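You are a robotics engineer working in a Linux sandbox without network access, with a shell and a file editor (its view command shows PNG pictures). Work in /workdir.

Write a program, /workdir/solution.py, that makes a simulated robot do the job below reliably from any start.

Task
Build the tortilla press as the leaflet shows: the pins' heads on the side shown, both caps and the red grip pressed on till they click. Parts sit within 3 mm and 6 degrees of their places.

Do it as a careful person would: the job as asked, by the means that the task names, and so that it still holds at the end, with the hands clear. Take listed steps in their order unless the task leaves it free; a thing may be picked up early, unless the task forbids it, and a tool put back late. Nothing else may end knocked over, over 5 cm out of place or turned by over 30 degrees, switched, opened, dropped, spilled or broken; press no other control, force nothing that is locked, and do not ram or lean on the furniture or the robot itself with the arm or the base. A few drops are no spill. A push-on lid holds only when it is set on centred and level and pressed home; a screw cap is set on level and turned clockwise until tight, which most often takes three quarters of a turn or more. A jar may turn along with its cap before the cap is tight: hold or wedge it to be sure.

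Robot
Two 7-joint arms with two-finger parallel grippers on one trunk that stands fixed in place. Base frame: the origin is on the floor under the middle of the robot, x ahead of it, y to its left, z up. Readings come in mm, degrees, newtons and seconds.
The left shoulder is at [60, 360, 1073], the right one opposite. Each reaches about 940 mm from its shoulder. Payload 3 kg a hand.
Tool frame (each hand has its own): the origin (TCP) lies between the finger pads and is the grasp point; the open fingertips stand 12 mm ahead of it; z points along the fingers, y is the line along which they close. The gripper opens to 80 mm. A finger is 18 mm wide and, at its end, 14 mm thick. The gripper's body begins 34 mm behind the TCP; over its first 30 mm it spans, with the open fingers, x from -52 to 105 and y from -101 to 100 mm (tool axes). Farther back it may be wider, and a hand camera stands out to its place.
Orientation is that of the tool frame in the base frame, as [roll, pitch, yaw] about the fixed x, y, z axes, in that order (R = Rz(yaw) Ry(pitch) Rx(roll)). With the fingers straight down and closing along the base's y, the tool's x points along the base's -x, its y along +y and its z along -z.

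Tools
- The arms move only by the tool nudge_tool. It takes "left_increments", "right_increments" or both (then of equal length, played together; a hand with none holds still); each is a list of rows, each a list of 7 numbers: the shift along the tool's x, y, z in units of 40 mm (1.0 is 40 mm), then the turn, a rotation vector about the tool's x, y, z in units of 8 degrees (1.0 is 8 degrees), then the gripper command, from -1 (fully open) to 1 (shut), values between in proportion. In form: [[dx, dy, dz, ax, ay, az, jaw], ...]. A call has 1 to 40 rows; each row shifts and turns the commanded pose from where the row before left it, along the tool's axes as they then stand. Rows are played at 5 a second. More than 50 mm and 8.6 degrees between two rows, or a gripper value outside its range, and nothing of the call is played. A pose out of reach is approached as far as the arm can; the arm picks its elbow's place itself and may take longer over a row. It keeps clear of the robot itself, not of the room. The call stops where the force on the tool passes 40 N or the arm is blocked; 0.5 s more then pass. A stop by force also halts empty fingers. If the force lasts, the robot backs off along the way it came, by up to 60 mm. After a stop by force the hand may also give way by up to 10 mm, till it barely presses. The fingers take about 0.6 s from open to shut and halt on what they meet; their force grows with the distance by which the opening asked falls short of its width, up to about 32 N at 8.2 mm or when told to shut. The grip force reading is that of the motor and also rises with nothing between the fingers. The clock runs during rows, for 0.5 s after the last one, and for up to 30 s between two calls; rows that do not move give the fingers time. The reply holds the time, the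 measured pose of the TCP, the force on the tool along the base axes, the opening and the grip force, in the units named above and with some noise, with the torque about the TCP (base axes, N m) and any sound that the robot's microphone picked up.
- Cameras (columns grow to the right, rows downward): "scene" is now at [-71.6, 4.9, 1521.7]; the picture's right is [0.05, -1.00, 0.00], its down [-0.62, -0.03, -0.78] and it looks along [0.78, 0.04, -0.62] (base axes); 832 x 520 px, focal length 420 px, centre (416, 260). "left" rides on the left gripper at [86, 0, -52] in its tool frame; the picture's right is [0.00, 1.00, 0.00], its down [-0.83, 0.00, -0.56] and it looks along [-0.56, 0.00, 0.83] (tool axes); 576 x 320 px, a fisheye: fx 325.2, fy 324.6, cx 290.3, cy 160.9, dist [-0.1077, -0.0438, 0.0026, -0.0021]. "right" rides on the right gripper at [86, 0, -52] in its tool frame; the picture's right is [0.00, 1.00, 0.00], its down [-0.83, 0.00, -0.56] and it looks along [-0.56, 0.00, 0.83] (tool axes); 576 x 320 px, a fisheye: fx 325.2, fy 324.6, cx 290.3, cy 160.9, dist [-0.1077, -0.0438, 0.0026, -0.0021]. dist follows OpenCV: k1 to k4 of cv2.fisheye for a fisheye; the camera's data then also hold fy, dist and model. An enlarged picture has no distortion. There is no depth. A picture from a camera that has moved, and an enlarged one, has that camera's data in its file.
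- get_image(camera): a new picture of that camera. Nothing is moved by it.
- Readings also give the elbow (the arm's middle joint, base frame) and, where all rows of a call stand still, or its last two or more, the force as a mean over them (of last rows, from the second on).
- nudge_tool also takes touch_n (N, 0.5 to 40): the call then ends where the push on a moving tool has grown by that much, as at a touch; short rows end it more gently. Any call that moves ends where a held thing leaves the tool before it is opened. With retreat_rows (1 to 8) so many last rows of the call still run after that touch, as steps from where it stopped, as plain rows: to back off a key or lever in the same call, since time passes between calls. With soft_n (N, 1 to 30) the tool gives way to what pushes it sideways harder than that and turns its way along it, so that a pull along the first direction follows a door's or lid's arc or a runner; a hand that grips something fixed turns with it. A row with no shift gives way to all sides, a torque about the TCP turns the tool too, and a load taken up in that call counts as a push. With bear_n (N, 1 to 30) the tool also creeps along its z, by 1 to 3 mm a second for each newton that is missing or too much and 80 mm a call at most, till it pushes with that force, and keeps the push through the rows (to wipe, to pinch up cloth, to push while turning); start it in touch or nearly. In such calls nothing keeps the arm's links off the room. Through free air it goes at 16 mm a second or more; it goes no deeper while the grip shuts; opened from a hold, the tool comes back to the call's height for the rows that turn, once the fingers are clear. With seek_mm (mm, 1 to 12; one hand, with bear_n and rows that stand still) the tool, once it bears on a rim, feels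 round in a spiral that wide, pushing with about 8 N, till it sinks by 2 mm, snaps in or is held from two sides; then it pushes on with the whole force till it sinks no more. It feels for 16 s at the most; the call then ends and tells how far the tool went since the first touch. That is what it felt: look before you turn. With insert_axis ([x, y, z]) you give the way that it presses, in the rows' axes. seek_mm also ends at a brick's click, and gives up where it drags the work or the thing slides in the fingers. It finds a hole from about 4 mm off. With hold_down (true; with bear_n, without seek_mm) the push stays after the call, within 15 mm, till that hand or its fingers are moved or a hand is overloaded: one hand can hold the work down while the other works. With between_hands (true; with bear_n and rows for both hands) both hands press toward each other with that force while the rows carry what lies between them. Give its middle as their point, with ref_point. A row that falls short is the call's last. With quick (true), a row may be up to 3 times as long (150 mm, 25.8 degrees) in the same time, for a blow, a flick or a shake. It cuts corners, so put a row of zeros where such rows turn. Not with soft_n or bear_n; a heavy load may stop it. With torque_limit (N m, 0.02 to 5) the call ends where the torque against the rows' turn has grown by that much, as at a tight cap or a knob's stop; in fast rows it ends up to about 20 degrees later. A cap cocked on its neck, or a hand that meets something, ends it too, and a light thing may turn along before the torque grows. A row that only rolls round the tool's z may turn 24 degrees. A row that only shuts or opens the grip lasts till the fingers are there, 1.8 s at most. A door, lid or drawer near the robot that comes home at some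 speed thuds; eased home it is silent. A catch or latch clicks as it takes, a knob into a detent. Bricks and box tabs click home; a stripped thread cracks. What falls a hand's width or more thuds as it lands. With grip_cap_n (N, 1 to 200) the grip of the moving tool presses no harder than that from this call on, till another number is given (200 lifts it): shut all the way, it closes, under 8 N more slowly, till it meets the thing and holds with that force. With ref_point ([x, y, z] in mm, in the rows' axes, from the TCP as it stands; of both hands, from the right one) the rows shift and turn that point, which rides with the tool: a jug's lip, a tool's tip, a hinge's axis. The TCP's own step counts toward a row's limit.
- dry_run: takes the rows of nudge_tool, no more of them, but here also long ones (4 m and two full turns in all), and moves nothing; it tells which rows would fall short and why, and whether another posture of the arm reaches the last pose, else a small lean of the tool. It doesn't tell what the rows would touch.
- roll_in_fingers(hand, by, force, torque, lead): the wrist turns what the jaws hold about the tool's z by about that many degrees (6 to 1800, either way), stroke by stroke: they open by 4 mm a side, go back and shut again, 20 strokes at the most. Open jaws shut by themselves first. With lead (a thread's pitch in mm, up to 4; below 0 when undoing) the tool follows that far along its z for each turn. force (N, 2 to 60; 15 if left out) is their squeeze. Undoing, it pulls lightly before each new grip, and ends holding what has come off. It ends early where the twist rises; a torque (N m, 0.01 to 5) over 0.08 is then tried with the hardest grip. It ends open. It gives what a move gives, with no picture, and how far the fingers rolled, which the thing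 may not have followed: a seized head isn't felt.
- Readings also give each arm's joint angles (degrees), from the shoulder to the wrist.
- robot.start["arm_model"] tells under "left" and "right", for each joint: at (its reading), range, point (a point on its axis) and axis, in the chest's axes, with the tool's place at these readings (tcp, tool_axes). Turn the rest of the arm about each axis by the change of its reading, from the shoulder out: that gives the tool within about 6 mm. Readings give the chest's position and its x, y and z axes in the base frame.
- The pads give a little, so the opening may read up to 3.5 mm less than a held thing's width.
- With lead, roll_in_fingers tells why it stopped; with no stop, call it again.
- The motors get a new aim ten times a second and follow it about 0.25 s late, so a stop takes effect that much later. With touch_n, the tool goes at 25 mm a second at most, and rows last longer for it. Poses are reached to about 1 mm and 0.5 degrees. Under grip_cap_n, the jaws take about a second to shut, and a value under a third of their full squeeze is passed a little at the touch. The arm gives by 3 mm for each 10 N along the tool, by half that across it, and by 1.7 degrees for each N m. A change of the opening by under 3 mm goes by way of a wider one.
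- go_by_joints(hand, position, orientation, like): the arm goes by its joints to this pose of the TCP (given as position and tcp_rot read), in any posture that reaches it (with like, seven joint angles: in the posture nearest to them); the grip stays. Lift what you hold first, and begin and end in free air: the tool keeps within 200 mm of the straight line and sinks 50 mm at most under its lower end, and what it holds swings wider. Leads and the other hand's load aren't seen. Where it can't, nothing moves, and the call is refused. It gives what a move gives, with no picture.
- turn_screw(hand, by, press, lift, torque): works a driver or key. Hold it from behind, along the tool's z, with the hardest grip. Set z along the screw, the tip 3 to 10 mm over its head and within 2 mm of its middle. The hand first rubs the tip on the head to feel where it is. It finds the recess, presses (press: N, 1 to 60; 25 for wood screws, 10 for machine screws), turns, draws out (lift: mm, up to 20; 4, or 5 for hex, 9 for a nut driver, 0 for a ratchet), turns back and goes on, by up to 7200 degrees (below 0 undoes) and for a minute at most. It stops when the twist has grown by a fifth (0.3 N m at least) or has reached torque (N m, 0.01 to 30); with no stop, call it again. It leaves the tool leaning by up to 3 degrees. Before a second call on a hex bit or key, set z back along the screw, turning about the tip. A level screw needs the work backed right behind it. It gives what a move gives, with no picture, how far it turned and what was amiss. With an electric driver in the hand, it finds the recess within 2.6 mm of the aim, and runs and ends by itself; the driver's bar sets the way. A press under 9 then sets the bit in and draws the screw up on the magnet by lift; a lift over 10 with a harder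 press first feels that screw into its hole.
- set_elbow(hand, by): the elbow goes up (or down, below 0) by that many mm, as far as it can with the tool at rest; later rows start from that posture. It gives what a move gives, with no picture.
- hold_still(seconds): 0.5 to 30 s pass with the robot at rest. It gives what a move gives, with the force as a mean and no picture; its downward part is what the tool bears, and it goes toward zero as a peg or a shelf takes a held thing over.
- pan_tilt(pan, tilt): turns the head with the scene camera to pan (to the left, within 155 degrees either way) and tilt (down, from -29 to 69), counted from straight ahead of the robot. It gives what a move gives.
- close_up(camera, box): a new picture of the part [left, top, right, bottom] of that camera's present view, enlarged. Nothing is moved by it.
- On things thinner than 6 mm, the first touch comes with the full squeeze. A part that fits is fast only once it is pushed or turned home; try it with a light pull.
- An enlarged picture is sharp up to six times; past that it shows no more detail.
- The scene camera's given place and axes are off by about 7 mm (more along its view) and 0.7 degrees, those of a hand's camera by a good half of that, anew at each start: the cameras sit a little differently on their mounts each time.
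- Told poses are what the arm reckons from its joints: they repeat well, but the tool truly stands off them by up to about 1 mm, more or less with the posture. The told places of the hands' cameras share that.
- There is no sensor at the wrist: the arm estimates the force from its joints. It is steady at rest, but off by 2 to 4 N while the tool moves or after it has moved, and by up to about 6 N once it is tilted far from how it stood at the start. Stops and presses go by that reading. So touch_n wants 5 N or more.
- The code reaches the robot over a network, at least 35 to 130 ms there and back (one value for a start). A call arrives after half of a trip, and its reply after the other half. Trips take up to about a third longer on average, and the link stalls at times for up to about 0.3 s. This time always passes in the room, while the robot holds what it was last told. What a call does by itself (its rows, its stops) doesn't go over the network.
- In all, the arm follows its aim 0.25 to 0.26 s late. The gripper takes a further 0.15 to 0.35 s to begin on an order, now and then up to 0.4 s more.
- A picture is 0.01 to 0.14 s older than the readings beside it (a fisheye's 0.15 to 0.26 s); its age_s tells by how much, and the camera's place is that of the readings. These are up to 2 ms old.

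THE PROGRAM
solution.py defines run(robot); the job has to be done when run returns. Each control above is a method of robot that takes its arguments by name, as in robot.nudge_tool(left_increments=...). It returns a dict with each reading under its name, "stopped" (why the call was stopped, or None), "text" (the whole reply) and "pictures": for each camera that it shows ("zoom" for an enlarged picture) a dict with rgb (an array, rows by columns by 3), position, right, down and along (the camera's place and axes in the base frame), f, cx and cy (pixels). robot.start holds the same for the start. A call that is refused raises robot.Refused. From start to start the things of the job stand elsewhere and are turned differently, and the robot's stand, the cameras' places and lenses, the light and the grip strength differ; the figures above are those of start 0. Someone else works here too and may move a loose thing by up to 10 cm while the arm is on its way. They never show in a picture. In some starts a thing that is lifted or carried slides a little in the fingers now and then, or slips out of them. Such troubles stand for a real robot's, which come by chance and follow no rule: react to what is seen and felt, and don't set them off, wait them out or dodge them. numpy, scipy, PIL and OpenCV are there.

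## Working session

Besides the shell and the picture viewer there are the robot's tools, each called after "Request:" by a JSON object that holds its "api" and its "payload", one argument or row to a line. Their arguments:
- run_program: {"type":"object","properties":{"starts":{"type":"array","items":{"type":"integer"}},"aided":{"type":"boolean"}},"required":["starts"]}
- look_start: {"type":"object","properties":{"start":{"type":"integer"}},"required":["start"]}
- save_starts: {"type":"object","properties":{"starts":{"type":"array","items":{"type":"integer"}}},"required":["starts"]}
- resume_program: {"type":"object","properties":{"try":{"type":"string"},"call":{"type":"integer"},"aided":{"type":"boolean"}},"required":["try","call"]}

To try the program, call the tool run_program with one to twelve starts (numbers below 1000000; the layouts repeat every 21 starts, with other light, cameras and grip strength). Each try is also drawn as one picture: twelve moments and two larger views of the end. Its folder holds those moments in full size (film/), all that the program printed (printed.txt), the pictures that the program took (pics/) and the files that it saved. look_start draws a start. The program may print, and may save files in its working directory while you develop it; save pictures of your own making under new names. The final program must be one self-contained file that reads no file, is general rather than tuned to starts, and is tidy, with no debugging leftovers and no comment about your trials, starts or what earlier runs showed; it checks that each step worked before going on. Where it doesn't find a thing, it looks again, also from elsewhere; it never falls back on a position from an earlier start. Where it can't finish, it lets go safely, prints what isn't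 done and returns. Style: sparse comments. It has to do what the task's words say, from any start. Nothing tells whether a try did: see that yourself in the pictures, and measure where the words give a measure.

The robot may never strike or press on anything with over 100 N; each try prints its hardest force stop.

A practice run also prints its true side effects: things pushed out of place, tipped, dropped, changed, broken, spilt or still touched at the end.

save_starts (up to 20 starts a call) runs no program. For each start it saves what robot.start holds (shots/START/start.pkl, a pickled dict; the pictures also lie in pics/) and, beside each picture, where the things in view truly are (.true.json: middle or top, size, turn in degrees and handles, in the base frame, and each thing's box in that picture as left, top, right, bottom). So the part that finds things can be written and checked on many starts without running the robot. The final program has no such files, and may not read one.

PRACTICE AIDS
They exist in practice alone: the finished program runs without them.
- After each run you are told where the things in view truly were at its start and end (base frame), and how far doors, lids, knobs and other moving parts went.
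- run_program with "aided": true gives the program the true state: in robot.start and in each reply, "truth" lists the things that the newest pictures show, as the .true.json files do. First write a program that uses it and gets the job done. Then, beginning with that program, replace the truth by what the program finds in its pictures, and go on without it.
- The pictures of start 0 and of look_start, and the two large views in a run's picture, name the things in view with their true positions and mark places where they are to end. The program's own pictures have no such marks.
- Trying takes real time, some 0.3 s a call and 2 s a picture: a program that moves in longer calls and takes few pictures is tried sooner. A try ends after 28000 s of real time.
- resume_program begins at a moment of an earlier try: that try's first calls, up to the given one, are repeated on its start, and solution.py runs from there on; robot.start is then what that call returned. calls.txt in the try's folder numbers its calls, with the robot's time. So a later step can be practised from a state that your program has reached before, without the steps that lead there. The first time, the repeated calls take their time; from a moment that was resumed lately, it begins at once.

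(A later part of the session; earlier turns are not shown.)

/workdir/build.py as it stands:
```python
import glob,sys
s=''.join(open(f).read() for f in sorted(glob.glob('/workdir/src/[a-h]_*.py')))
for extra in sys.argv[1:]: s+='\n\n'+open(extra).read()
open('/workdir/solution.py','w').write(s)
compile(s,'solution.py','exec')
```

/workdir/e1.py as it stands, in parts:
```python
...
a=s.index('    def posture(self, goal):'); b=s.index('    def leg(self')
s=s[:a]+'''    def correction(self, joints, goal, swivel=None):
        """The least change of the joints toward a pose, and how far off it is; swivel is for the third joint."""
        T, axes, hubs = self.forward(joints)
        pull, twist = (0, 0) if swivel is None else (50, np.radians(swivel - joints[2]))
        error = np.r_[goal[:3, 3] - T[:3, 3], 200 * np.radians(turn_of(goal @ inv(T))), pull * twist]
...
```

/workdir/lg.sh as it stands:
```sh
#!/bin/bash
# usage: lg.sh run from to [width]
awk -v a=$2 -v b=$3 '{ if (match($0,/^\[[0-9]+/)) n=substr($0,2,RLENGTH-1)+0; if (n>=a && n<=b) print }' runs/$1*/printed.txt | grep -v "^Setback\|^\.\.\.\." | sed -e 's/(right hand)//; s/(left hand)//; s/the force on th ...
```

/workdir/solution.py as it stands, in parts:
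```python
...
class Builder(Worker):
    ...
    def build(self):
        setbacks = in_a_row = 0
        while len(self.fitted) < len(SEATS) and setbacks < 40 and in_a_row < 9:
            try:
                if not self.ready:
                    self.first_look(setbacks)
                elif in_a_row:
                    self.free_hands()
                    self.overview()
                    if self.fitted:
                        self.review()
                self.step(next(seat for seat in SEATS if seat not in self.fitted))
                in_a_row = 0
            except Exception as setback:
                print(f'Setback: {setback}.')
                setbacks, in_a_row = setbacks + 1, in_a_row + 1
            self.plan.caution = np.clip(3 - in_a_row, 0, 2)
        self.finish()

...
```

```bash
cd /workdir; python3 sheet.py 062_start195 5 11 17 23 29 34 35 48 56; grep -n "def slides" -A48 src/e_plan.py; grep -n "def drag" -A32 src/e_plan.py; grep -n "def survey" -A40 src/c_room.py
```

```text
364:    def slides(self, yaw, wanted_y):
365-        """Free ways to slide the base to the front of the counter and turn it to a yaw, the best first.
366-
367-        A long turn is a stroke of its own, made on the spot where there is most room for it.
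368-        """
369-        start = self.room.base.pose
370-        (x, y, z), now = start[:3, 3], yaw_of(start)
371-        front, by = self.room.front + BERTH, wrap(yaw - now + 90) - 90
372-        margin = min(8, self.slide_gap([start]) - 2)
373-
374-        def line(*stops):
375-            return [level(*(a[:2] + (b[:2] - a[:2]) * s), z, a[2] + (b[2] - a[2]) * s)
376-                    for a, b in zip(np.array(stops), np.array(stops)[1:])
377-                    for s in np.linspace(0, 1, int(max(norm(b[:2] - a[:2]) / 5, abs(b[2] - a[2]) / 2)) + 2)[1:]]
378-
379-        def tightness(hub):
380-            gap = self.slide_gap([level(*hub, z, now + a) for a in np.linspace(0, by, 25)])
381-            return abs(hub[1] - y) / 50 - min(gap, 20) - 0.8 * hub[0]
382-
383-        if abs(by) > LONG_TURN:
384-            hubs = sorted(grid(front + np.array([5, -3]), y + spread(100, 5)), key=tightness)[:8]
385-            routes = [[(*hub, now + np.sign(by) * LONG_TURN), (*hub, now + by)]
386-                      for hub in hubs[:3] if norm(hub - (x, y)) < 15]
387-            routes += [[*via, (*hub, now)] for hub in hubs for via in ([], [(hub[0], y, now)])]
388-        else:
389-            ends = sorted(wanted_y + spread(130, 10), key=lambda v: abs(v - wanted_y - 1))
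390-            routes = ([*via, (front, end, now + by)] for end in ends if self.slide_gap([level(front, end, z, yaw)]) > 12
391-                      for via in ([], [(front, y, now + by)], [(x, end, now + by)]))
392-        paths = (line((x, y, now), *route) for route in routes)
393-        return (path for path in paths if self.slide_gap(path[::3]) > margin)
394-
395-    def base_holds(self, path):
396-        """Holds on the posts or on what is pinned to them, each with an opening and the part of a path it suits."""
397-        base = self.room.base
398-        turns = np.cumsum(wrap(np.diff([yaw_of(T) for T in [base.pose] + path])))
399-        pins = sum(t.kind == 'pin' and t.carrier is base for t in self.room.things)
400-        points = sorted([(-109.2, 0, 64), (105.2, 0, 82)], key=lambda p: apply(base.pose, p)[0])
401-        points += ([], [(-11, 0, 68)], [(40, 0, 97), (-50, 0, 97)])[pins]
402-        if abs(turns[-1]) > LONG_TURN:
403-            # A plain grip slips in a long turn. Set aslant, the fingers take the tall posts like a spanner.
404-            for heading in (180, 0):
405-                yield frame((105.2, 0, 82), pointing(heading - 51.5 * np.sign(turns[-1]))), 53, path
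406-        for tilt, point, heading in itertools.product((0, 18), points, (180, 0)):
407-            yield frame(point, pointing(heading, tilt)), 0, path[:(abs(turns) <= LONG_TURN).sum()]
408-
409-    def drag(self, arms, whole):
410-        """The hand, hold and opening that take the base farthest along a path, and that part of the path."""
411-        base, best = self.room.base, (None, None, None, [])
412-        riders = [base] + [t for t in self.room.things if t.carrier is base]
409:    def drag(self, arms, whole):
410-        """The hand, hold and opening that take the base farthest along a path, and that part of the path."""
411-        base, best = self.room.base, (None, None, None, [])
412-        riders = [base] + [t for t in self.room.things if t.carrier is base]
413-        arms = sorted(arms, key=lambda a: norm(a.hubs[0] - whole[len(whole) // 2][:3, 3]))
414-        for (hold, opening, path), arm in itertools.product(self.base_holds(whole), arms):
415-            tool = base.pose @ hold
416-            if len(path) > len(best[3]) and self.fits(arm, tool, [80, 68 if opening else 80]) \
417-                    and self.fits(arm, backed(tool, 75), [80]):
418-                count, roll = 0, arm.posture(tool)[6]
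419-                for index in [*range(4, len(path) - 1, 5), len(path) - 1]:
420-                    tool = path[index] @ hold
421-                    if not self.fits(arm, tool, [80], riders) or not self.reaches(arm, backed(tool, 50)):
422-                        break
423-                    roll, before = arm.posture(tool)[6], roll
424-                    if abs(roll - before) > 90:
425-                        break
426-                    count = index + 1
427-                if count > len(best[3]):
428-                    best = arm, hold, opening, path[:count]
429-        return best
270:    def survey(self, shot, slack=0.25):
271-        """Confirms where the loose things were, and looks all over the counter for those that are not there."""
272-        loose, self.base_strayed = [t for t in self.things if t.carrier is None], False
273-        if self.plate.handled and self.plate.local is None:
274-            self.find(shot, self.plate, slack)  # It may hide much of the base.
275-        lost = [t for t in loose if t.local is None]
276-        for thing in [t for t in loose if t not in lost]:
277-            T, merit = self.match(shot, thing, thing.pose, 8, 3, slack)
278-            if merit < 0.52 or self.times_missed(thing, T) > 1:
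279-                lost.append(thing)
280-            elif apart(T, thing.pose)[0] > 8:
281-                thing.pose = T
282-        for thing in lost:
283-            if thing not in (self.base, self.leaflet):
284-                thing.lose()
285-        for thing in sorted(lost, key=self.things.index):
286-            self.find(shot, thing, slack)
287-
288-    def rest_under(self, pin):
289-        """The pose of the rest as a pin in one of its slots has it; None if the pin lies elsewhere."""
290-        poses = (level(*pin.pose[:2, 3], self.top + slot[2, 3], yaw_of(pin.pose)) @ inv(slot) for slot in PIN_SLOTS)
291-        return next((T for T in poses if self.rest.local is not None and max(apart(T, self.rest.pose)) < 10), None)
292-
293-    def on_rest(self):
294-        return [t for t in self.known() if t.kind == 'pin' and self.rest_under(t) is not None]
295-
296-    def register(self, shot, seen):
297-        """The error in the pose of the scene camera, from where its picture puts the base and where that truly is."""
298-        T, _ = fit([shot], self.base.shape, seen, (6, 6, 9, 0.6, 0.6, 0.6), 2, shot.pose[:3, :3],
299-                   self.base.pose, shot.pose[:3, 3], self.cover(self.base))
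300-        return inv(shot.pose) @ self.base.pose @ inv(T) @ shot.pose
```

View /workdir/pics/a.png

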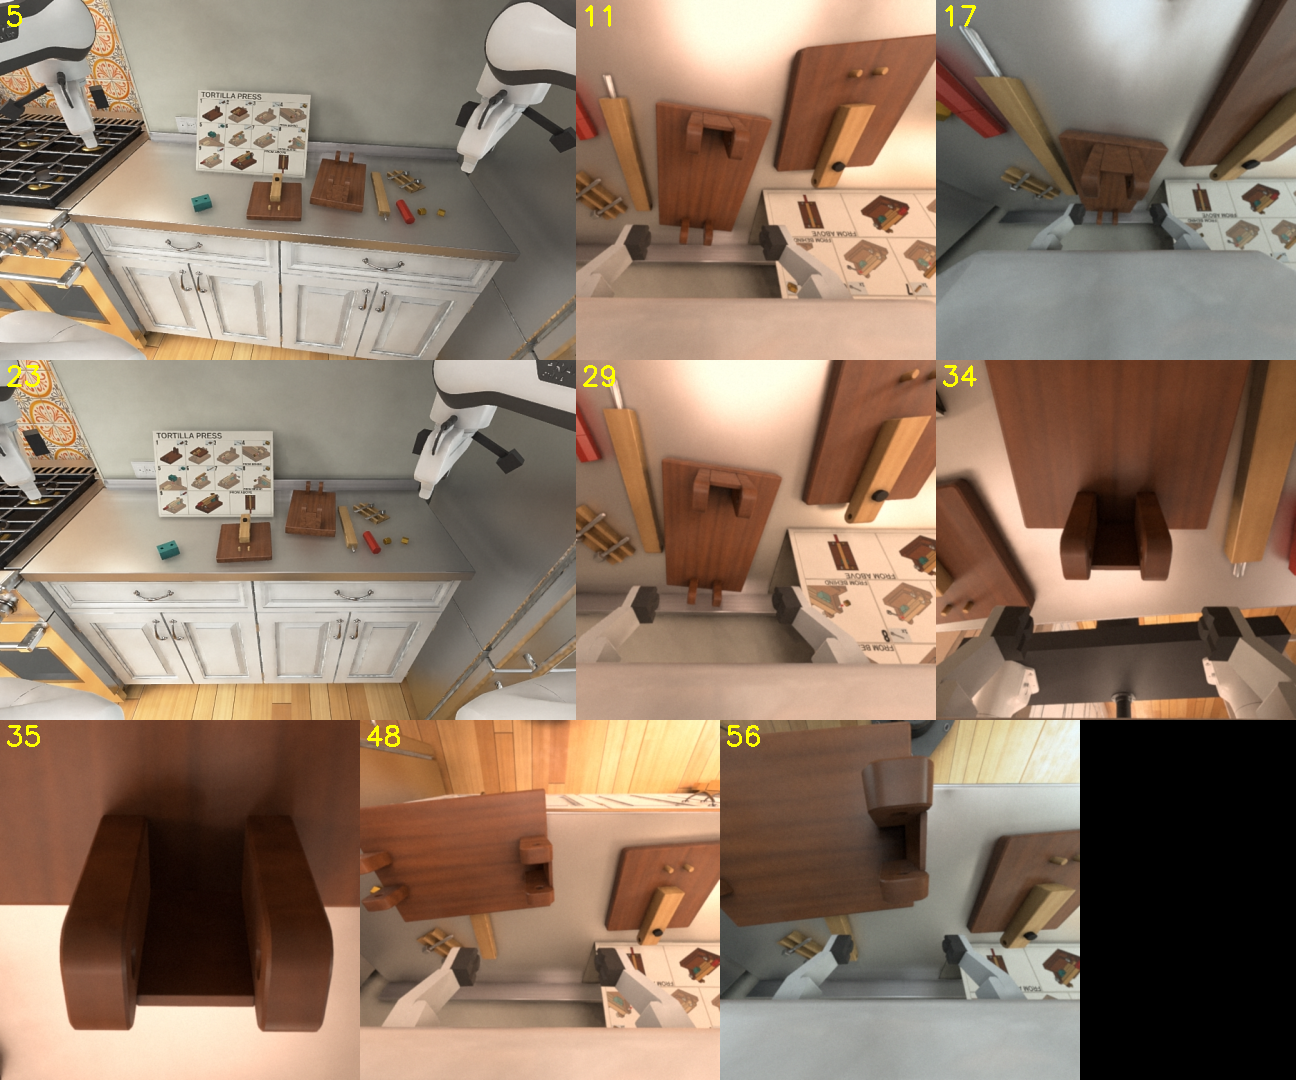

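```bash
cd /workdir; printf '\nlow pin\n' > dev.cfg; python3 build.py dev.py; sed -i 's/in_a_row < 9:/in_a_row < 3:/' solution.py
```

```text
(no output)
```

Request:
{"api": "run_program", "payload": {
  "starts": [195]
}}

```text
start 195: the program ran to its end; ended at 113 s after 54 calls; force stops 0; side effects: none; picture: runs/063_start195/film.png
truly, at the start (base frame, mm): press base middle [750.0, -76.0, 970.0], turned 172.0 degrees; top plate middle [652.0, 139.0, 940.0], turned -176.0 degrees; pressure block middle [588.0, 372.0, 930.0], turned -147.0 degrees; press lever middle [709.0, -210.0, 926.0], turned 180.0 degrees; pivot pin middle [778.0, -322.0, 930.0], turned 123.0 degrees; pivot pin middle [825.0, -292.0, 930.0], turned 123.0 degrees; lever grip middle [626.0, -275.0, 929.0], turned -171.0 degrees; pin cap middle [637.0, -330.0, 924.0], turned 17.0 degrees; pin cap middle [639.0, -389.0, 924.0], turned -29.0 degrees; tortilla press leaflet middle [879.0, 260.0, 1048.0], turned -90.0 degrees
truly, at the end (base frame, mm): press base middle [750.0, -76.0, 970.0], turned 172.0 degrees; top plate middle [766.0, -78.0, 973.0], turned 172.0 degrees; pressure block middle [588.0, 372.0, 930.0], turned -147.0 degrees; press lever middle [709.0, -210.0, 926.0], turned 180.0 degrees; pivot pin middle [778.0, -322.0, 930.0], turned 123.0 degrees; pivot pin middle [825.0, -292.0, 930.0], turned 123.0 degrees; lever grip middle [626.0, -275.0, 929.0], turned -171.0 degrees; pin cap middle [637.0, -330.0, 924.0], turned 17.0 degrees; pin cap middle [639.0, -389.0, 924.0], turned -29.0 degrees; pin rest middle [809.0, -318.0, 923.0], turned -57.0 degrees; tortilla press leaflet middle [879.0, 260.0, 1048.0], turned -90.0 degrees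; wrap drawer middle [685.0, -224.0, 756.0], slid to 0.0 (shut 0.0, open 357.0)
truly, parts that move: wrap drawer slides from 0 (shut) to 357 (open) mm: 0 at the start, 0 to 0 on the way, 0 at the end; baking tool drawer slides from 0 (shut) to 357 (open) mm: 0 at the start, 0 to 0 on the way, 0 at the end
base 
[54 112s] until
.......................................................................................................................................................................................................
.......................................................................................................................................................................................................
.......................................................................................................................................................................................................
.......................................................................................................................................................................................................
.......................................................................................................................................................................................................
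.......................................................................................................................................................................................................
.......................................................................................................................................................................................................
.......................................................................................................................................................................................................
.......................................................................................................................................................................................................
.......................................................................................................................................................................................................
.......................................................................................................................................................................................................
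.......................................................................................................................................................................................................

[54 112s] END 1 ['22 the plate is not where it was'] KeyError('base') cpu 18
```

```bash
cd /workdir; ./lg.sh 063_start195 0 60 200 | head -120
```

```text
[0 0s] first_look 0
[2 5s] pan_tilt
[3 5s] fit calibrate fingers [3] 0.96 moved [ 0.4 0.1 -0.5] [ 0.1 0. -0. ]
[4 5s] fit calibrate fingers [4] 0.97 moved [ 0.9 -0.2 -0.6] [-0.1 -0.1 0.1]
[8 5s] locate base
[9 12s] inspect right base 25 3
[10 12s] match base 0.77 [-5.2 -2.8 0.4] [ 0.1 -0.1 -0.2]
[10 12s] match base 0.53 [-2.3 -3.2 -0. ] [ 0.1 0.3 -0.3]
[12 12s] -> [751. -75.5 915.7] 172.1 
[15 22s] fit refit base [15] 0.84 moved [0.8 0.5 0.1] [ 0.1 -0.1 -0.1]
[15 22s] top 915.8 front 498.0 right -552.0
[15 22s] leaflet [785. 262.2 918.6] 1 
[15 22s] base [750.1 -75.9 915.9] 172 
[15 22s] plate [650.6 139.3 916. ] -176 
[15 22s] block [586.1 373.4 930.8] -148 
[15 22s] lever [ 708. -210. 926.8] 0 
[15 22s] grip [ 624.1 -275. 929.8] 9 
[15 22s] rest [ 802. -307.6 915.9] 123 
[15 22s] cap [ 638. -389.7 925.3] -119 
[15 22s] cap [ 635.8 -330.5 925.3] -72 
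[15 22s] pin [ 825.7 -291.7 930.7] 123 
[15 22s] pin [ 779.6 -324.2 930.4] 125 
[15 22s] STEP plate cpu 12
[17 30s] fit refit base [17] 0.83 moved [-0.1 0. -0.1] [ 0. -0.1 0. ]
[17 30s] pick left plate
[18 37s] inspect left plate 14
[19 37s] match plate 0.86 [ 1.3 -1.1 -0.3] [-0.2 0.4 -0.1]
[20 37s] -> [652. 138.3 915.6] -175.7 
[21 40s] inspect left plate 5
[22 40s] match plate 0.09 [4.2 6.8 0. ] [0. 0. 4.7]
[22 40s] SETBACK the plate is not where it was
[22 40s] free_hands
[22 40s] let_go left
[25 49s] overview
[29 49s] top 915.8 front 498.0 right -552.0
[29 49s] leaflet [785. 262.2 918.6] 1 
[29 49s] base [750.2 -75.9 915.8] 172 
[29 49s] plate [678.4 186. 915.8] -176 
[29 49s] block [586.1 373.4 930.8] -148 
[29 49s] lever [ 708. -210. 926.8] 0 
[29 49s] grip [ 624.1 -275. 929.8] 9 
[29 49s] rest [ 802. -307.6 915.9] 123 
[29 49s] cap [ 638. -389.7 925.3] -119 
[29 49s] cap [ 635.8 -330.5 925.3] -72 
[29 49s] pin [ 825.7 -291.7 930.7] 123 
[29 49s] pin [ 779.6 -324.2 930.4] 125 
[29 49s] STEP plate cpu 16
[31 58s] fit refit base [31] 0.88 moved [0.1 0.2 0.5] [ 0. -0. -0.1]
[31 58s] pick left plate
[33 68s] inspect left plate 14
[34 68s] match plate 0.87 [ 1.1 -1.1 -0.4] [-0.1 0.4 0.1]
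[35 68s] -> [679.5 184.9 915.4] -175.8 
[36 72s] inspect left plate 5
[37 72s] match plate 0.86 [-0.1 -0.1 0.2] [ 0. -0.2 -0.1]
[38 72s] -> [679.4 184.8 915.6] -175.8 
[41 78s] nudge 11 t8 l [671.1 184.5 950. ] F[-2.9 0.5 0.3] w48.0 
[44 83s] nudge 7 l [671.2 184.7 972. ] F[-2.9 -0.5 -7.7] w32.0 
[44 83s] holds plate w 32.0 [-2.6 0. 35.5] joints [ -18.3 18.7 35.8 118.3 -31.4 32.7 -136.8]
[44 83s] slide_in left plate 1.5 -6
[45 91s] sight left plate
[47 91s] fit sight base [47] 0.85 moved [-0.2 0.6 0.1] [ 0. -0. 0.1]
[48 91s] fit best_fit plate [48, 46, 47] 0.73 moved [-0.1 -0. -0.1] [ 0. -0.2 -0. ]
[48 91s] fit best_fit plate [48, 46, 47] 0.73 moved [-0.1 -0. -0.1] [ 0. -0.2 -0. ]
[48 91s] fit best_fit plate [48, 46, 47] 0.33 moved [-1.3 -0.1 -1.1] [ 0. -1.6 0.2]
[48 91s] in base [ 0.5 0.1 94.3] r[0.2 0.1 0.3] | base 
[50 102s] nudge 40 t8 l [ 758.6 -76.9 1011.5] F[-1.4 -0.1 -6.5] w32.0 
[51 106s] nudge 21 t8 l [757.7 -76.7 983.1] F[-2.9 -0.3 -0.2] w32.0 
[51 106s] let_go left base 130
[54 112s] fit refit base [54] 0.88 moved [ 0.4 0.5 -0.7] [0. 0.1 0. ]
[54 112s] measure plate plate
[54 112s] fit refit plate [54] 0.82 moved [-0.1 0.5 -0.5] [ 0.3 -0. -0.1]
[54 112s] error plate True [ 1.2 -0.4 0. ] 0.17268897369763453 | base 
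[54 112s] until

[54 112s] END 1 ['22 the plate is not where it was'] KeyError('base') cpu 18
```

```bash
cd /workdir; printf '\n\n' > dev.cfg; cp sol_clean_062.py solution.py; for k in 005_scene 011_zoom 012_zoom 013_zoom 017_zoom 023_scene 029_zoom 030_zoom 031_zoom 034_zoom 048_zoom 056_zoom; do echo $k $(cat runs/062_start195/pics/$k.json | tr -d ' \n' | cut -c1-230); done; sed -n 1,60p fake.py; sed -n 150,222p src/d_arm.py; sed -n 98,110p src/c_room.py; grep -n "def reconsider" -A22 src/c_room.py;  grep -n "def find(" -A30 src/c_room.py; ls shots | tr '\n' ' '
```

```text
005_scene {"position":[-70.6,11.6,1525.4],"right":[0.1233,-0.9924,0.0],"down":[-0.5842,-0.0726,-0.8084],"along":[0.8022,0.0997,-0.5887],"f":408.9,"cx":416.0,"cy":260.0,"age_s":0.051}
011_zoom {"position":[592.7,-72.8,1172.7],"right":[0.0016,1.0,-0.0045],"down":[0.8277,0.0012,0.5612],"along":[0.5612,-0.0047,-0.8276],"f":245.5,"cx":202.7,"cy":291.6,"age_s":0.179}
012_zoom {"position":[592.6,-72.9,1172.8],"right":[0.0012,1.0,-0.0042],"down":[0.8273,0.0014,0.5617],"along":[0.5617,-0.0041,-0.8273],"f":1501.1,"cx":369.8,"cy":-215.5,"age_s":0.19}
013_zoom {"position":[592.6,-72.9,1172.8],"right":[0.0011,1.0,-0.0042],"down":[0.8273,0.0014,0.5617],"along":[0.5617,-0.0041,-0.8273],"f":1081.4,"cx":177.5,"cy":642.4,"age_s":0.17}
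017_zoom {"position":[620.7,-76.3,1071.1],"right":[0.0051,1.0,0.0003],"down":[0.6919,-0.0037,0.722],"along":[0.722,-0.0035,-0.692],"f":134.3,"cx":287.8,"cy":287.8,"age_s":0.157}
023_scene {"position":[-72.7,-0.0,1519.1],"right":[0.0002,-1.0,0.0],"down":[-0.642,-0.0002,-0.7667],"along":[0.7667,0.0002,-0.642],"f":408.9,"cx":416.0,"cy":260.0,"age_s":0.024}
029_zoom {"position":[639.3,-88.1,1174.2],"right":[-0.0063,1.0,-0.0045],"down":[0.8244,0.0078,0.5659],"along":[0.5659,-0.0002,-0.8245],"f":256.1,"cx":219.5,"cy":291.0,"age_s":0.196}
030_zoom {"position":[639.3,-88.3,1174.3],"right":[-0.0065,1.0,-0.0041],"down":[0.8241,0.0077,0.5663],"along":[0.5663,0.0003,-0.8242],"f":1504.9,"cx":391.3,"cy":-206.4,"age_s":0.186}
031_zoom {"position":[639.3,-88.3,1174.3],"right":[-0.0066,1.0,-0.0041],"down":[0.8241,0.0077,0.5664],"along":[0.5664,0.0003,-0.8241],"f":1097.7,"cx":203.4,"cy":646.7,"age_s":0.176}
034_zoom {"position":[780.8,-91.6,1123.0],"right":[-0.1313,-0.9913,-0.0095],"down":[-0.8202,0.1032,0.5626],"along":[-0.5567,0.0817,-0.8267],"f":374.3,"cx":282.1,"cy":290.0,"age_s":0.187}
048_zoom {"position":[471.4,-90.6,1177.2],"right":[0.0005,1.0,-0.0048],"down":[0.8036,0.0025,0.5952],"along":[0.5952,-0.0042,-0.8035],"f":266.9,"cx":279.3,"cy":290.0,"age_s":0.167}
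056_zoom {"position":[539.4,-91.3,1094.4],"right":[0.0005,1.0,-0.0022],"down":[0.8286,0.0009,0.5599],"along":[0.5599,-0.0021,-0.8285],"f":186.3,"cx":280.8,"cy":291.0,"age_s":0.173}
import sys,pickle,time,traceback,json,glob
import t2
src=''.join(open(f).read() for f in sorted(glob.glob('/workdir/src/[a-h]_*.py')))
exec(compile(src,'sol','exec'))
class Fake:
    class Refused(Exception): pass
    def __init__(s,n):
        s.start=pickle.load(open(f'shots/{n}/start.pkl','rb')); s.r={k:v for k,v in s.start.items() if k not in('pictures',)}; s.rows=0; s.calls=0; s.log=[]
        s.T={h:frame(s.r[h+'_position'],Rotation.from_euler('xyz',s.r[h+'_tcp_rot'],degrees=True).as_matrix()) for h in('left','right')}; s.stop={'left':0,'right':0}
    def nudge_tool(s,**k):
        s.calls+=1
        for h in('left','right'):
            for r in k.get(h+'_increments',[]):
                assert norm(r[:3])*40<=50 and norm(r[3:6])*8<=8.6,r
                s.T[h]=s.T[h]@frame(np.array(r[:3])*40,rot(np.array(r[3:6])*8)); s.rows+=1
                s.r[h+'_gripper_width']=max(40*(1-r[6]),s.stop[h])
                if r[6]<1: s.stop[h]=0
                a=getattr(s.job,h); q=s.r[h+'_joint angles']=a.track(np.array(s.r[h+'_joint angles']),[s.T[h]])[0]
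                if s.job.room.right:
                    w=[s.job.plan.link_gap(a,q),a.spare(q),q[3]]; s.worst=np.minimum(s.worst,w)
                    if (w[0]<10 or w[1]<0 or w[2]<30) and '-b' in sys.argv: print('BAD',h,'call',s.calls,[x.name for x in traceback.extract_stack()][2:-3],np.round(w),np.round(s.T[h][:3,3]),np.round(q))
            s.r[h+'_position']=s.T[h][:3,3]; s.r[h+'_tcp_rot']=Rotation.from_matrix(s.T[h][:3,:3]).as_euler('xyz',degrees=True)
        s.r['text']=''; return s.r
    worst=[999]*3; swings=0
    def go_by_joints(s,hand,like,**k): "-s" in sys.argv and print("SW",hand,np.round(s.T[hand][:3,3]),np.round(s.r[hand+"_joint angles"]),np.round(like),getattr(s.job,hand).load is not None); s.r[hand+'_joint angles']=np.array(like); s.swings+=1; return s.r
def make(n,verbose=False):
    L,tr=t2.load(n); f=Fake(n); J=Builder(f); f.job=J; R=J.room
    try: R.front,R.right,lp,rp=pickle.load(open(f'cache/{n}.pkl','rb'))
    except Exception:
        sh=t2.pano(L); Q=t2.Room(); Q.find_counter(sh); Q.find(sh,Q.leaflet,10); Q.find(sh,Q.base,10); seen=Q.base.pose; Q.base.pose=tr['base'][0]; sh.pose=sh.pose@Q.register(sh,seen); Q.leaflet.local=None; Q.find_counter(sh); Q.survey(sh)
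        R.front,R.right,lp,rp=Q.front,Q.right,Q.leaflet.pose,Q.rest.pose; pickle.dump((R.front,R.right,lp,rp),open(f'cache/{n}.pkl','wb'))
    tr['leaflet']=[lp]; a,b=tr['pin']; tr['rest']=[frame((a[:3,3]+b[:3,3])/2-Z*14.7,a[:3,:3])]
    for t in R.things: t.local=tr[t.kind].pop()
    ev=f.log
    def first(a):
        J.ready=True; J.body.play({arm: arm.leg(arm.pose, PARKING[arm.sign], 36) for arm in J.body.arms}, 1)
    J.first_look=first; J.inspect=lambda *a,**k:None; J.sight=lambda *a:None; J.refit=lambda *a,**k:True; J.look_in_hand=lambda *a:True; J.body.shoot=lambda *a:None; J.butt_lever=lambda a:None
    g0=J.plan.grasp
    def grasp(arm,thing,usable):
        g=g0(arm,thing,usable)
        if g: J.last=g,thing
        return g
    J.plan.grasp=grasp
    d0=J.plan.drag
    def drag(*a):
        J.last=None; return d0(*a)
    J.plan.drag=drag
    sh0=J.body.shut
    def desc(T):
        z=T[:3,2]; x=T[:3,0]; y=T[:3,1]
        return 'h%.0f t%.0f l%.0f'%(np.degrees(np.arctan2(y[0],-y[1]))+0,np.degrees(np.arcsin(-x[2]/max(np.hypot(x[2],z[2]),1e-9))),np.degrees(np.arcsin(y[2])))
    def shut(arm,o=0):
        if J.last and norm(J.last[0].tool[:3,3]-arm.pose[:3,3])<3:
            f.stop[arm.side]=J.last[0].width; ev.append(f'{arm.side[0]}:{J.last[1].kind}{J.last[0].width}@{arm.pose[0,3]-R.front:.0f},{arm.pose[1,3]:.0f},{arm.pose[2,3]-915:.0f} {desc(arm.pose)}')
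        else: f.stop[arm.side]=0 if o else 66; ev.append(f'{arm.side[0]}:hold{o} {desc(arm.pose)}')
        sh0(arm,o)
    J.body.shut=shut
    def press(arm,seat,helper=None): J.slide_in(arm,seat,0,-5)
    J.press=press
    lg=J.let_go
        middle = np.clip((lo + hi) / 2, half, self.size - half)
        return [int(v) for v in np.r_[middle - half, middle + half]]


class Body:
    """The calls to the robot."""

    def __init__(self, robot):
        self.robot = robot
        self.left, self.right = self.arms = [Arm(side, robot.start) for side in ('left', 'right')]
        self.scene, self.scene_error, self.clicks = robot.start['pictures']['scene'], np.eye(4), 0

    def other(self, arm):
        return self.left if arm is self.right else self.right

    def call(self, name, **arguments):
        try:
            reply = getattr(self.robot, name)(**arguments)
        except self.robot.Refused as refusal:
            raise Setback(f'{name} was refused: {refusal}') from None
        if 'left_position' in reply:
            for arm in self.arms:
                arm.read(reply)
        heard = reply['text'].partition('heard:')[2].partition('\n')[0]
        self.clicks += ('snap' in heard or 'click' in heard) - ('pop' in heard)
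        return reply

    def play(self, paths, pause=0, **options):
        """Plays a path for each arm given; tells why it was stopped, if it was."""
        length = max(map(len, paths.values())) + pause
        rows = {arm: arm.rows(path + (path[-1:] or [arm.pose]) * (length - len(path))) for arm, path in paths.items()}
        for first in range(0, length, 40):
            chunk = {f'{arm.side}_increments': rows[arm][first:first + 40] for arm in rows}
            if stopped := self.call('nudge_tool', **chunk, **options)['stopped']:
                return stopped
        return None

    def follow(self, arm, path):
        stopped = self.play({arm: path}, 1)
        distance, angle = apart(arm.pose, path[-1])
        if stopped or distance > 12 or angle > 4:
            raise Setback(f'the {arm.side} hand did not get to its place ({stopped})')

    def go(self, arm, goal, stride=25):
        self.follow(arm, arm.leg(arm.pose, goal, stride))

    def trim(self, arm, goal, within=0.6):
        for _ in range(3):
            if np.all(np.array(apart(arm.pose, goal)) < (within, 0.7 * within)):
                break
            self.go(arm, goal, 10)

    def feel(self, arm, goal, force=8, stride=5):
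        """Goes straight toward a pose and stops at a touch; tells whether it touched."""
        return bool(self.play({arm: arm.leg(arm.pose, goal, stride)}, touch_n=force))

    def swing_elbow(self, arm, joints):
        """Takes another posture with the hand in the same pose, if there is a way."""
        turn = Rotation.from_matrix(arm.pose[:3, :3]).as_euler('xyz', degrees=True)
        with contextlib.suppress(Setback):
            self.call('go_by_joints', hand=arm.side, position=arm.pose[:3, 3].tolist(), orientation=turn.tolist(),
                      like=joints.tolist())

    def set_jaws(self, arm, opening):
        arm.asked = float(opening)
        self.play({arm: []}, 3)

    def shut(self, arm, opening=0):
        """Closes the fingers gently, then squeezes."""
        arm.asked = float(opening)
        self.play({arm: []}, 1, grip_cap_n=12)
        self.play({arm: []}, 3, grip_cap_n=200)

                            for slope in np.linspace(-0.06, 0.06, 31)])
        lines = np.percentile(sheared[..., ys > -300], 25, axis=2)
        marked = np.r_[np.flatnonzero(lines.max(0) > 0.25), len(xs)]
        if len(marked) < 2 or np.diff(marked).max() < 100:
            raise Setback('the edge of the counter is not in view')
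        last = marked[np.diff(marked).argmax()]
        near = slice(max(last - 5, 0), last + 1)
        slope, row = np.unravel_index(sheared[:, near][..., ys > -300].mean(2).argmax(), lines[:, near].shape)
        line = sheared[slope, near][row]
        self.front, self.right = xs[near][row], ys[np.where(ys > -200, 0, line - 0.2).cumsum().argmax()]
        if self.right < ys[-1] + 80:
            raise Setback('the end of the counter is not in view')

156:    def reconsider(self, shot, thing, reach, slack):
157-        """As match, but for a thing seen only from afar: it may lie the other way round, on another side or aslant."""
158-        T, shape = thing.pose, thing.shape
159-        middle, whole = apply(T, shape.centre), reach > shape.radius / 8
160-
161-        def better(found, handicap=0.0):
162-            return found if found[1] - handicap > best[1] else best
163-
164-        best = self.match(shot, thing, T, reach, reach, slack)
165-        if whole and thing.kind != 'lever':
166-            reverse = turned(T, (T[:3, 2] if thing.kind == 'cap' else Z) * 180, middle)
167-            best = better(self.match(shot, thing, reverse, max(reach, shape.radius / 4), reach, slack))
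168-        if best[1] < 0.65 and len(stances(thing.kind)) > 1:
169-            spot = level(*middle[:2], self.floor_at(*middle[:2]))
170-            best = better(max((self.match(shot, thing, spot @ stance, reach, 180, slack)
171-                               for stance in stances(thing.kind)), key=lambda found: found[1]), 0.08)
172-        for slanted in (False, True) if thing.handled and whole else ():
173-            if best[1] < (0.7 if slanted or not self.is_propped(thing, best[0]) else 1):
174-                best = better(self.match_propped(shot, thing, middle, slanted))
175-        if whole and thing.kind == 'lever':
176-            reverse = self.match(shot, thing, best[0] @ frame(X * 28, rot(Z * 180)), 5, 1, slack)
177-            if self.stub_seen(shot, thing, reverse[0]) > self.stub_seen(shot, thing, best[0]) + 0.15:
178-                return reverse
254:    def find(self, shot, thing, slack, close=False):
255-        """Looks for a thing all over a picture, but not where closer looks have missed it time and again."""
256-        best, before = (None, 0), thing.local
257-        thing.lose()
258-        if thing is self.rest and not any(t.kind == 'pin' for t in self.known()):
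259-            thing.shape = SHAPES['full rest']
260-        for T, merit in self.candidates(shot, thing, slack):
261-            rank = merit - 0.12 * remoteness(thing, T[:3, 3]) if merit > 0.45 else 0
262-            if rank > best[1] and self.is_plausible(shot, thing, T) and self.times_missed(thing, T) < 2 + close:
263-                best = T, rank
264-            if best[1] > (0.55 if thing.kind == 'pin' and not thing.handled else 0.68):
265-                break
266-        thing.shape = SHAPES[thing.kind]
267-        thing.local = before if best[0] is None and thing in (self.base, self.leaflet) else best[0]
268-        return best[0] is not None
269-
270-    def survey(self, shot, slack=0.25):
271-        """Confirms where the loose things were, and looks all over the counter for those that are not there."""
272-        loose, self.base_strayed = [t for t in self.things if t.carrier is None], False
273-        if self.plate.handled and self.plate.local is None:
274-            self.find(shot, self.plate, slack)  # It may hide much of the base.
275-        lost = [t for t in loose if t.local is None]
276-        for thing in [t for t in loose if t not in lost]:
277-            T, merit = self.match(shot, thing, thing.pose, 8, 3, slack)
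278-            if merit < 0.52 or self.times_missed(thing, T) > 1:
279-                lost.append(thing)
280-            elif apart(T, thing.pose)[0] > 8:
281-                thing.pose = T
282-        for thing in lost:
283-            if thing not in (self.base, self.leaflet):
284-                thing.lose()
0 1 10 11 12 13 14 15 16 17 18 19 2 3 4 5 6 7 8 9 
```

```bash
cd /workdir; grep -n "def let_go" -A20 src/f_job.py; grep -n "def way(" -A62 src/e_plan.py; grep -n "def slide_gap" -A16 src/e_plan.py; ls runs/062_start195/film; grep -n "'base'" -A8 src/a_shapes.py | head -40; grep -n "def base_shape" -A16 src/a_shapes.py
```

```text
189:    def let_go(self, arm, carrier=None, back=60):
190-        if thing := arm.load:
191-            thing.attach(carrier)
192-        arm.load = None
193-        self.body.set_jaws(arm, min(80, arm.opening + 12))
194-        self.body.go(arm, self.plan.within_reach(arm, backed(arm.pose, back)), 10)
195-
196-    def put_down(self, arm, wanted=None):
197-        """Lays the held part in the place that is wanted, or else as near as can be."""
198-        thing = arm.load
199-        self.look_in_hand(arm, [self.body.shoot(arm, apply(thing.pose, thing.shape.corners * 1.3))])
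200-        places = [] if wanted is None else [wanted]
201-        places += itertools.islice(self.plan.places(thing, [*places, arm.pose][0][:3, 3], arm), 300)
202-        neat = ((self.plan.setting_down(arm, thing, thing.local, arm.width, place), place) for place in places)
203-        anyhow = ((self.plan.dropping(arm, place), None) for place in places[::8])
204-        tool, place = next((way for way in itertools.chain(neat, anyhow) if way[0] is not None), (None, None))
205-        if tool is None:
206-            raise Setback(f'there is no place to put the {thing.kind} down')
207-        self.travel(arm, shifted(tool, Z * 16))
208-        self.body.feel(arm, shifted(tool, -Z * 1.5), 6, 1.2)
209-        self.body.go(arm, shifted(arm.pose, Z * 0.8))
309:    def way(self, arm, goal, stride, then):
310-        """A path to a goal from where the hand can go on to another pose: in two parts, with a posture between them.
311-
312-        The way to a pose that is near is straight; any other goes up, across and down, as low as is safe.
313-        A part is carried over the counter rather than along its edge.
314-        """
315-        start, opening, room = arm.pose, max(arm.opening, arm.asked), self.room
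316-        beyond, ends = arm.leg(goal, then, 25), list(self.postures(arm, then))
317-
318-        def gaps(path):
319-            return (self.hand_gap(T, opening, arm.load) for T in thinned(np.array(path), 24))
320-
321-        def raised(T, height, back, aside):
322-            back = np.clip(T[0, 3] - room.front - (INLAND if arm.load else -100), 0, back)
323-            return self.within_reach(arm, shifted(T, [-back, -arm.sign * aside, max(0, room.top + height - T[2, 3])]))
324-
325-        def inland(T):
326-            return self.within_reach(arm, shifted(T, X * max(0, room.front + INLAND - T[0, 3]))) if arm.load else T
327-
328-        def leg(a, b, step=stride):
329-            return arm.leg(a, b, min(stride, step)) if apart(a, b)[0] > 1 else []
330-
331-        at_ends = min(gaps([start, goal]))
332-        if np.all(np.array(apart(start, goal)) < (130, 20)):
333-            path = arm.leg(start, goal, min(stride, 12))
334-            if all(g > min(at_ends - 1, 8) for g in gaps(arm.leg(start, goal, 6))) \
335-                    and min(self.leeways(arm, arm.track(arm.joints, path + beyond))) > 0:
336-                return [], None, path
337-        for aside, height, back in itertools.product((0, 120), (60, 90, 125, 160, 200, 250), (0, 90)):
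338-            high = [raised(T, height, back, aside) for T in (start, goal)]
339-            a, b = map(inland, high)
340-            across = leg(high[0], a) + arm.leg(a, b, stride, ends[0] if ends else None) + leg(b, high[1])
341-            least = min(14, min(gaps(high)) - 1) if height > 160 else 14
342-            if all(g > least for g in gaps(across)):
343-                up, down = leg(start, high[0], 16), leg(high[1], goal, 16)
344-                if all(g > min(at_ends, 6 if aside else 0) - 1 for g in gaps([start] + up + down)):
345-                    path, stops = up + across + down, range(len(up), len(up + across) + 1)
346-                    stop, joints, leeway = self.elbow_swing(arm, path + beyond, stops, ends)
347-                    if leeway > 4:
348-                        return path[:stop], joints, path[stop:]
349-        raise Setback(f'there is no free way for the {arm.side} hand')
350-
351-    def slide_gap(self, path):
352-        """The least room that the base keeps from loose things on its way along these poses."""
353-        room, least = self.room, np.inf
354-        slab = room.base.shape.solids[0]
355-        rim = thinned(slab.edges[:, 0], 16)
356-        for thing in room.known(room.base):
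357-            middle = apply(thing.pose, thing.shape.centre)
358-            for T in path:
359-                if thing.carrier is None and norm(T[:3, 3] - middle) < thing.shape.radius + 190:
360-                    least = min(least, slab.distance(apply(inv(T) @ thing.pose, thing.shape.skin)).min(),
361-                                thing.shape.distance(apply(inv(thing.pose) @ T, rim)).min())
362-        return least
363-
364-    def slides(self, yaw, wanted_y):
365-        """Free ways to slide the base to the front of the counter and turn it to a yaw, the best first.
366-
367-        A long turn is a stroke of its own, made on the spot where there is most room for it.
368-        """
369-        start = self.room.base.pose
370-        (x, y, z), now = start[:3, 3], yaw_of(start)
371-        front, by = self.room.front + BERTH, wrap(yaw - now + 90) - 90
351:    def slide_gap(self, path):
352-        """The least room that the base keeps from loose things on its way along these poses."""
353-        room, least = self.room, np.inf
354-        slab = room.base.shape.solids[0]
355-        rim = thinned(slab.edges[:, 0], 16)
356-        for thing in room.known(room.base):
357-            middle = apply(thing.pose, thing.shape.centre)
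358-            for T in path:
359-                if thing.carrier is None and norm(T[:3, 3] - middle) < thing.shape.radius + 190:
360-                    least = min(least, slab.distance(apply(inv(T) @ thing.pose, thing.shape.skin)).min(),
361-                                thing.shape.distance(apply(inv(thing.pose) @ T, rim)).min())
362-        return least
363-
364-    def slides(self, yaw, wanted_y):
365-        """Free ways to slide the base to the front of the counter and turn it to a yaw, the best first.
366-
367-        A long turn is a stroke of its own, made on the spot where there is most room for it.
00_0s.png
01_20s.png
02_27s.png
03_51s.png
04_74s.png
05_105s.png
06_125s.png
07_154s.png
08_163s.png
09_211s.png
10_235s.png
11_267s.png
272:    'base': base_shape(), 'plate': plate_shape(), 'block': block_shape(), 'lever': lever_shape(),
273-    'grip': socket_shape(polygon(8, 28, 22.5), 85, 'red', 10.9, 12.5),
274-    'cap': socket_shape(polygon(6, 19, 0), 20, 'brass', 8.8, -4),
275-    'pin': Shape(pin_solids(), (), 1, 9.5, 60), 'leaflet': leaflet_shape(), 'rest': Shape(rest_solids()),
276-    'full rest': Shape(rest_solids() + pin_solids(-28, 14.7) + pin_solids(28, 14.7)),
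277-    'stub': Shape([Solid(disc(9.8), 0, -127, -100)], (), 1),
278-}
279-
280-
198:def base_shape():
199-    solids = [Solid(rounded(-126, 126, -85, 85, 2.3), 2, 2.4, 32.5, 'brown', (1.8, 1.8)),
200-              Solid(rect(118, 122, 30, 93.9), 1, -17, 17, 'brown')]
201-    marks = []
202-    for (x, top, z), y in itertools.product([(-109.2, 78.7, 62.6), (105.2, 110, 94)], (-25.05, 25.05)):
203-        profile = np.vstack([[[x - 17, 30], [x + 17, 30]], arc(x + 7, top - 10, 10, 0, 90, 7),
204-                             arc(x - 7, top - 10, 10, 90, 180, 7)])
205-        solids.append(Solid(profile, 1, y - 8.05, y + 8.05, 'brown', (1, 1)))
206-        for side in (-1, 1):
207-            marks.append(hole(11.2, x, z, 1, y + 8.05 * side, side))
208-    return Shape(solids, marks)
209-
210-
211-def plate_shape():
212-    arm = np.vstack([[[35.2, 20], [35.2, 41.9]], arc(-92.65, 30.95, 10.95, 90, 270, 13)])
213-    return Shape([Solid(rounded(-72.8, 103.6, -85, 85, 6), 2, 0, 20, 'brown', (1.4, 1.4)),
214-                  Solid(arm, 1, -16, 16, 'beech', (0.5, 0.5)),
```

```bash
cd /workdir; python3 - <<'E'
import cv2,glob,numpy as np
fs=sorted(glob.glob('runs/062_start195/film/*'))
print(fs)
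ims=[cv2.imread(f) for f in fs[2:6]]
print([i.shape for i in ims])
def crop(i):
    h,w=i.shape[:2]; return cv2.resize(i[int(h*.12):int(h*.72),int(w*.3):int(w*.9)],(800,500),interpolation=cv2.INTER_CUBIC)
c=[crop(i) for i in ims]
cv2.imwrite('pics/a.png',np.vstack([np.hstack(c[:2]),np.hstack(c[2:])]))
E
```

```text
['runs/062_start195/film/00_0s.png', 'runs/062_start195/film/01_20s.png', 'runs/062_start195/film/02_27s.png', 'runs/062_start195/film/03_51s.png', 'runs/062_start195/film/04_74s.png', 'runs/062_start195/film/05_105s.png', 'runs/062_start195/film/06_125s.png', 'runs/062_start195/film/07_154s.png', 'runs/062_start195/film/08_163s.png', 'runs/062_start195/film/09_211s.png', 'runs/062_start195/film/10_235s.png', 'runs/062_start195/film/11_267s.png']
[(400, 640, 3), (400, 640, 3), (400, 640, 3), (400, 640, 3)]
```

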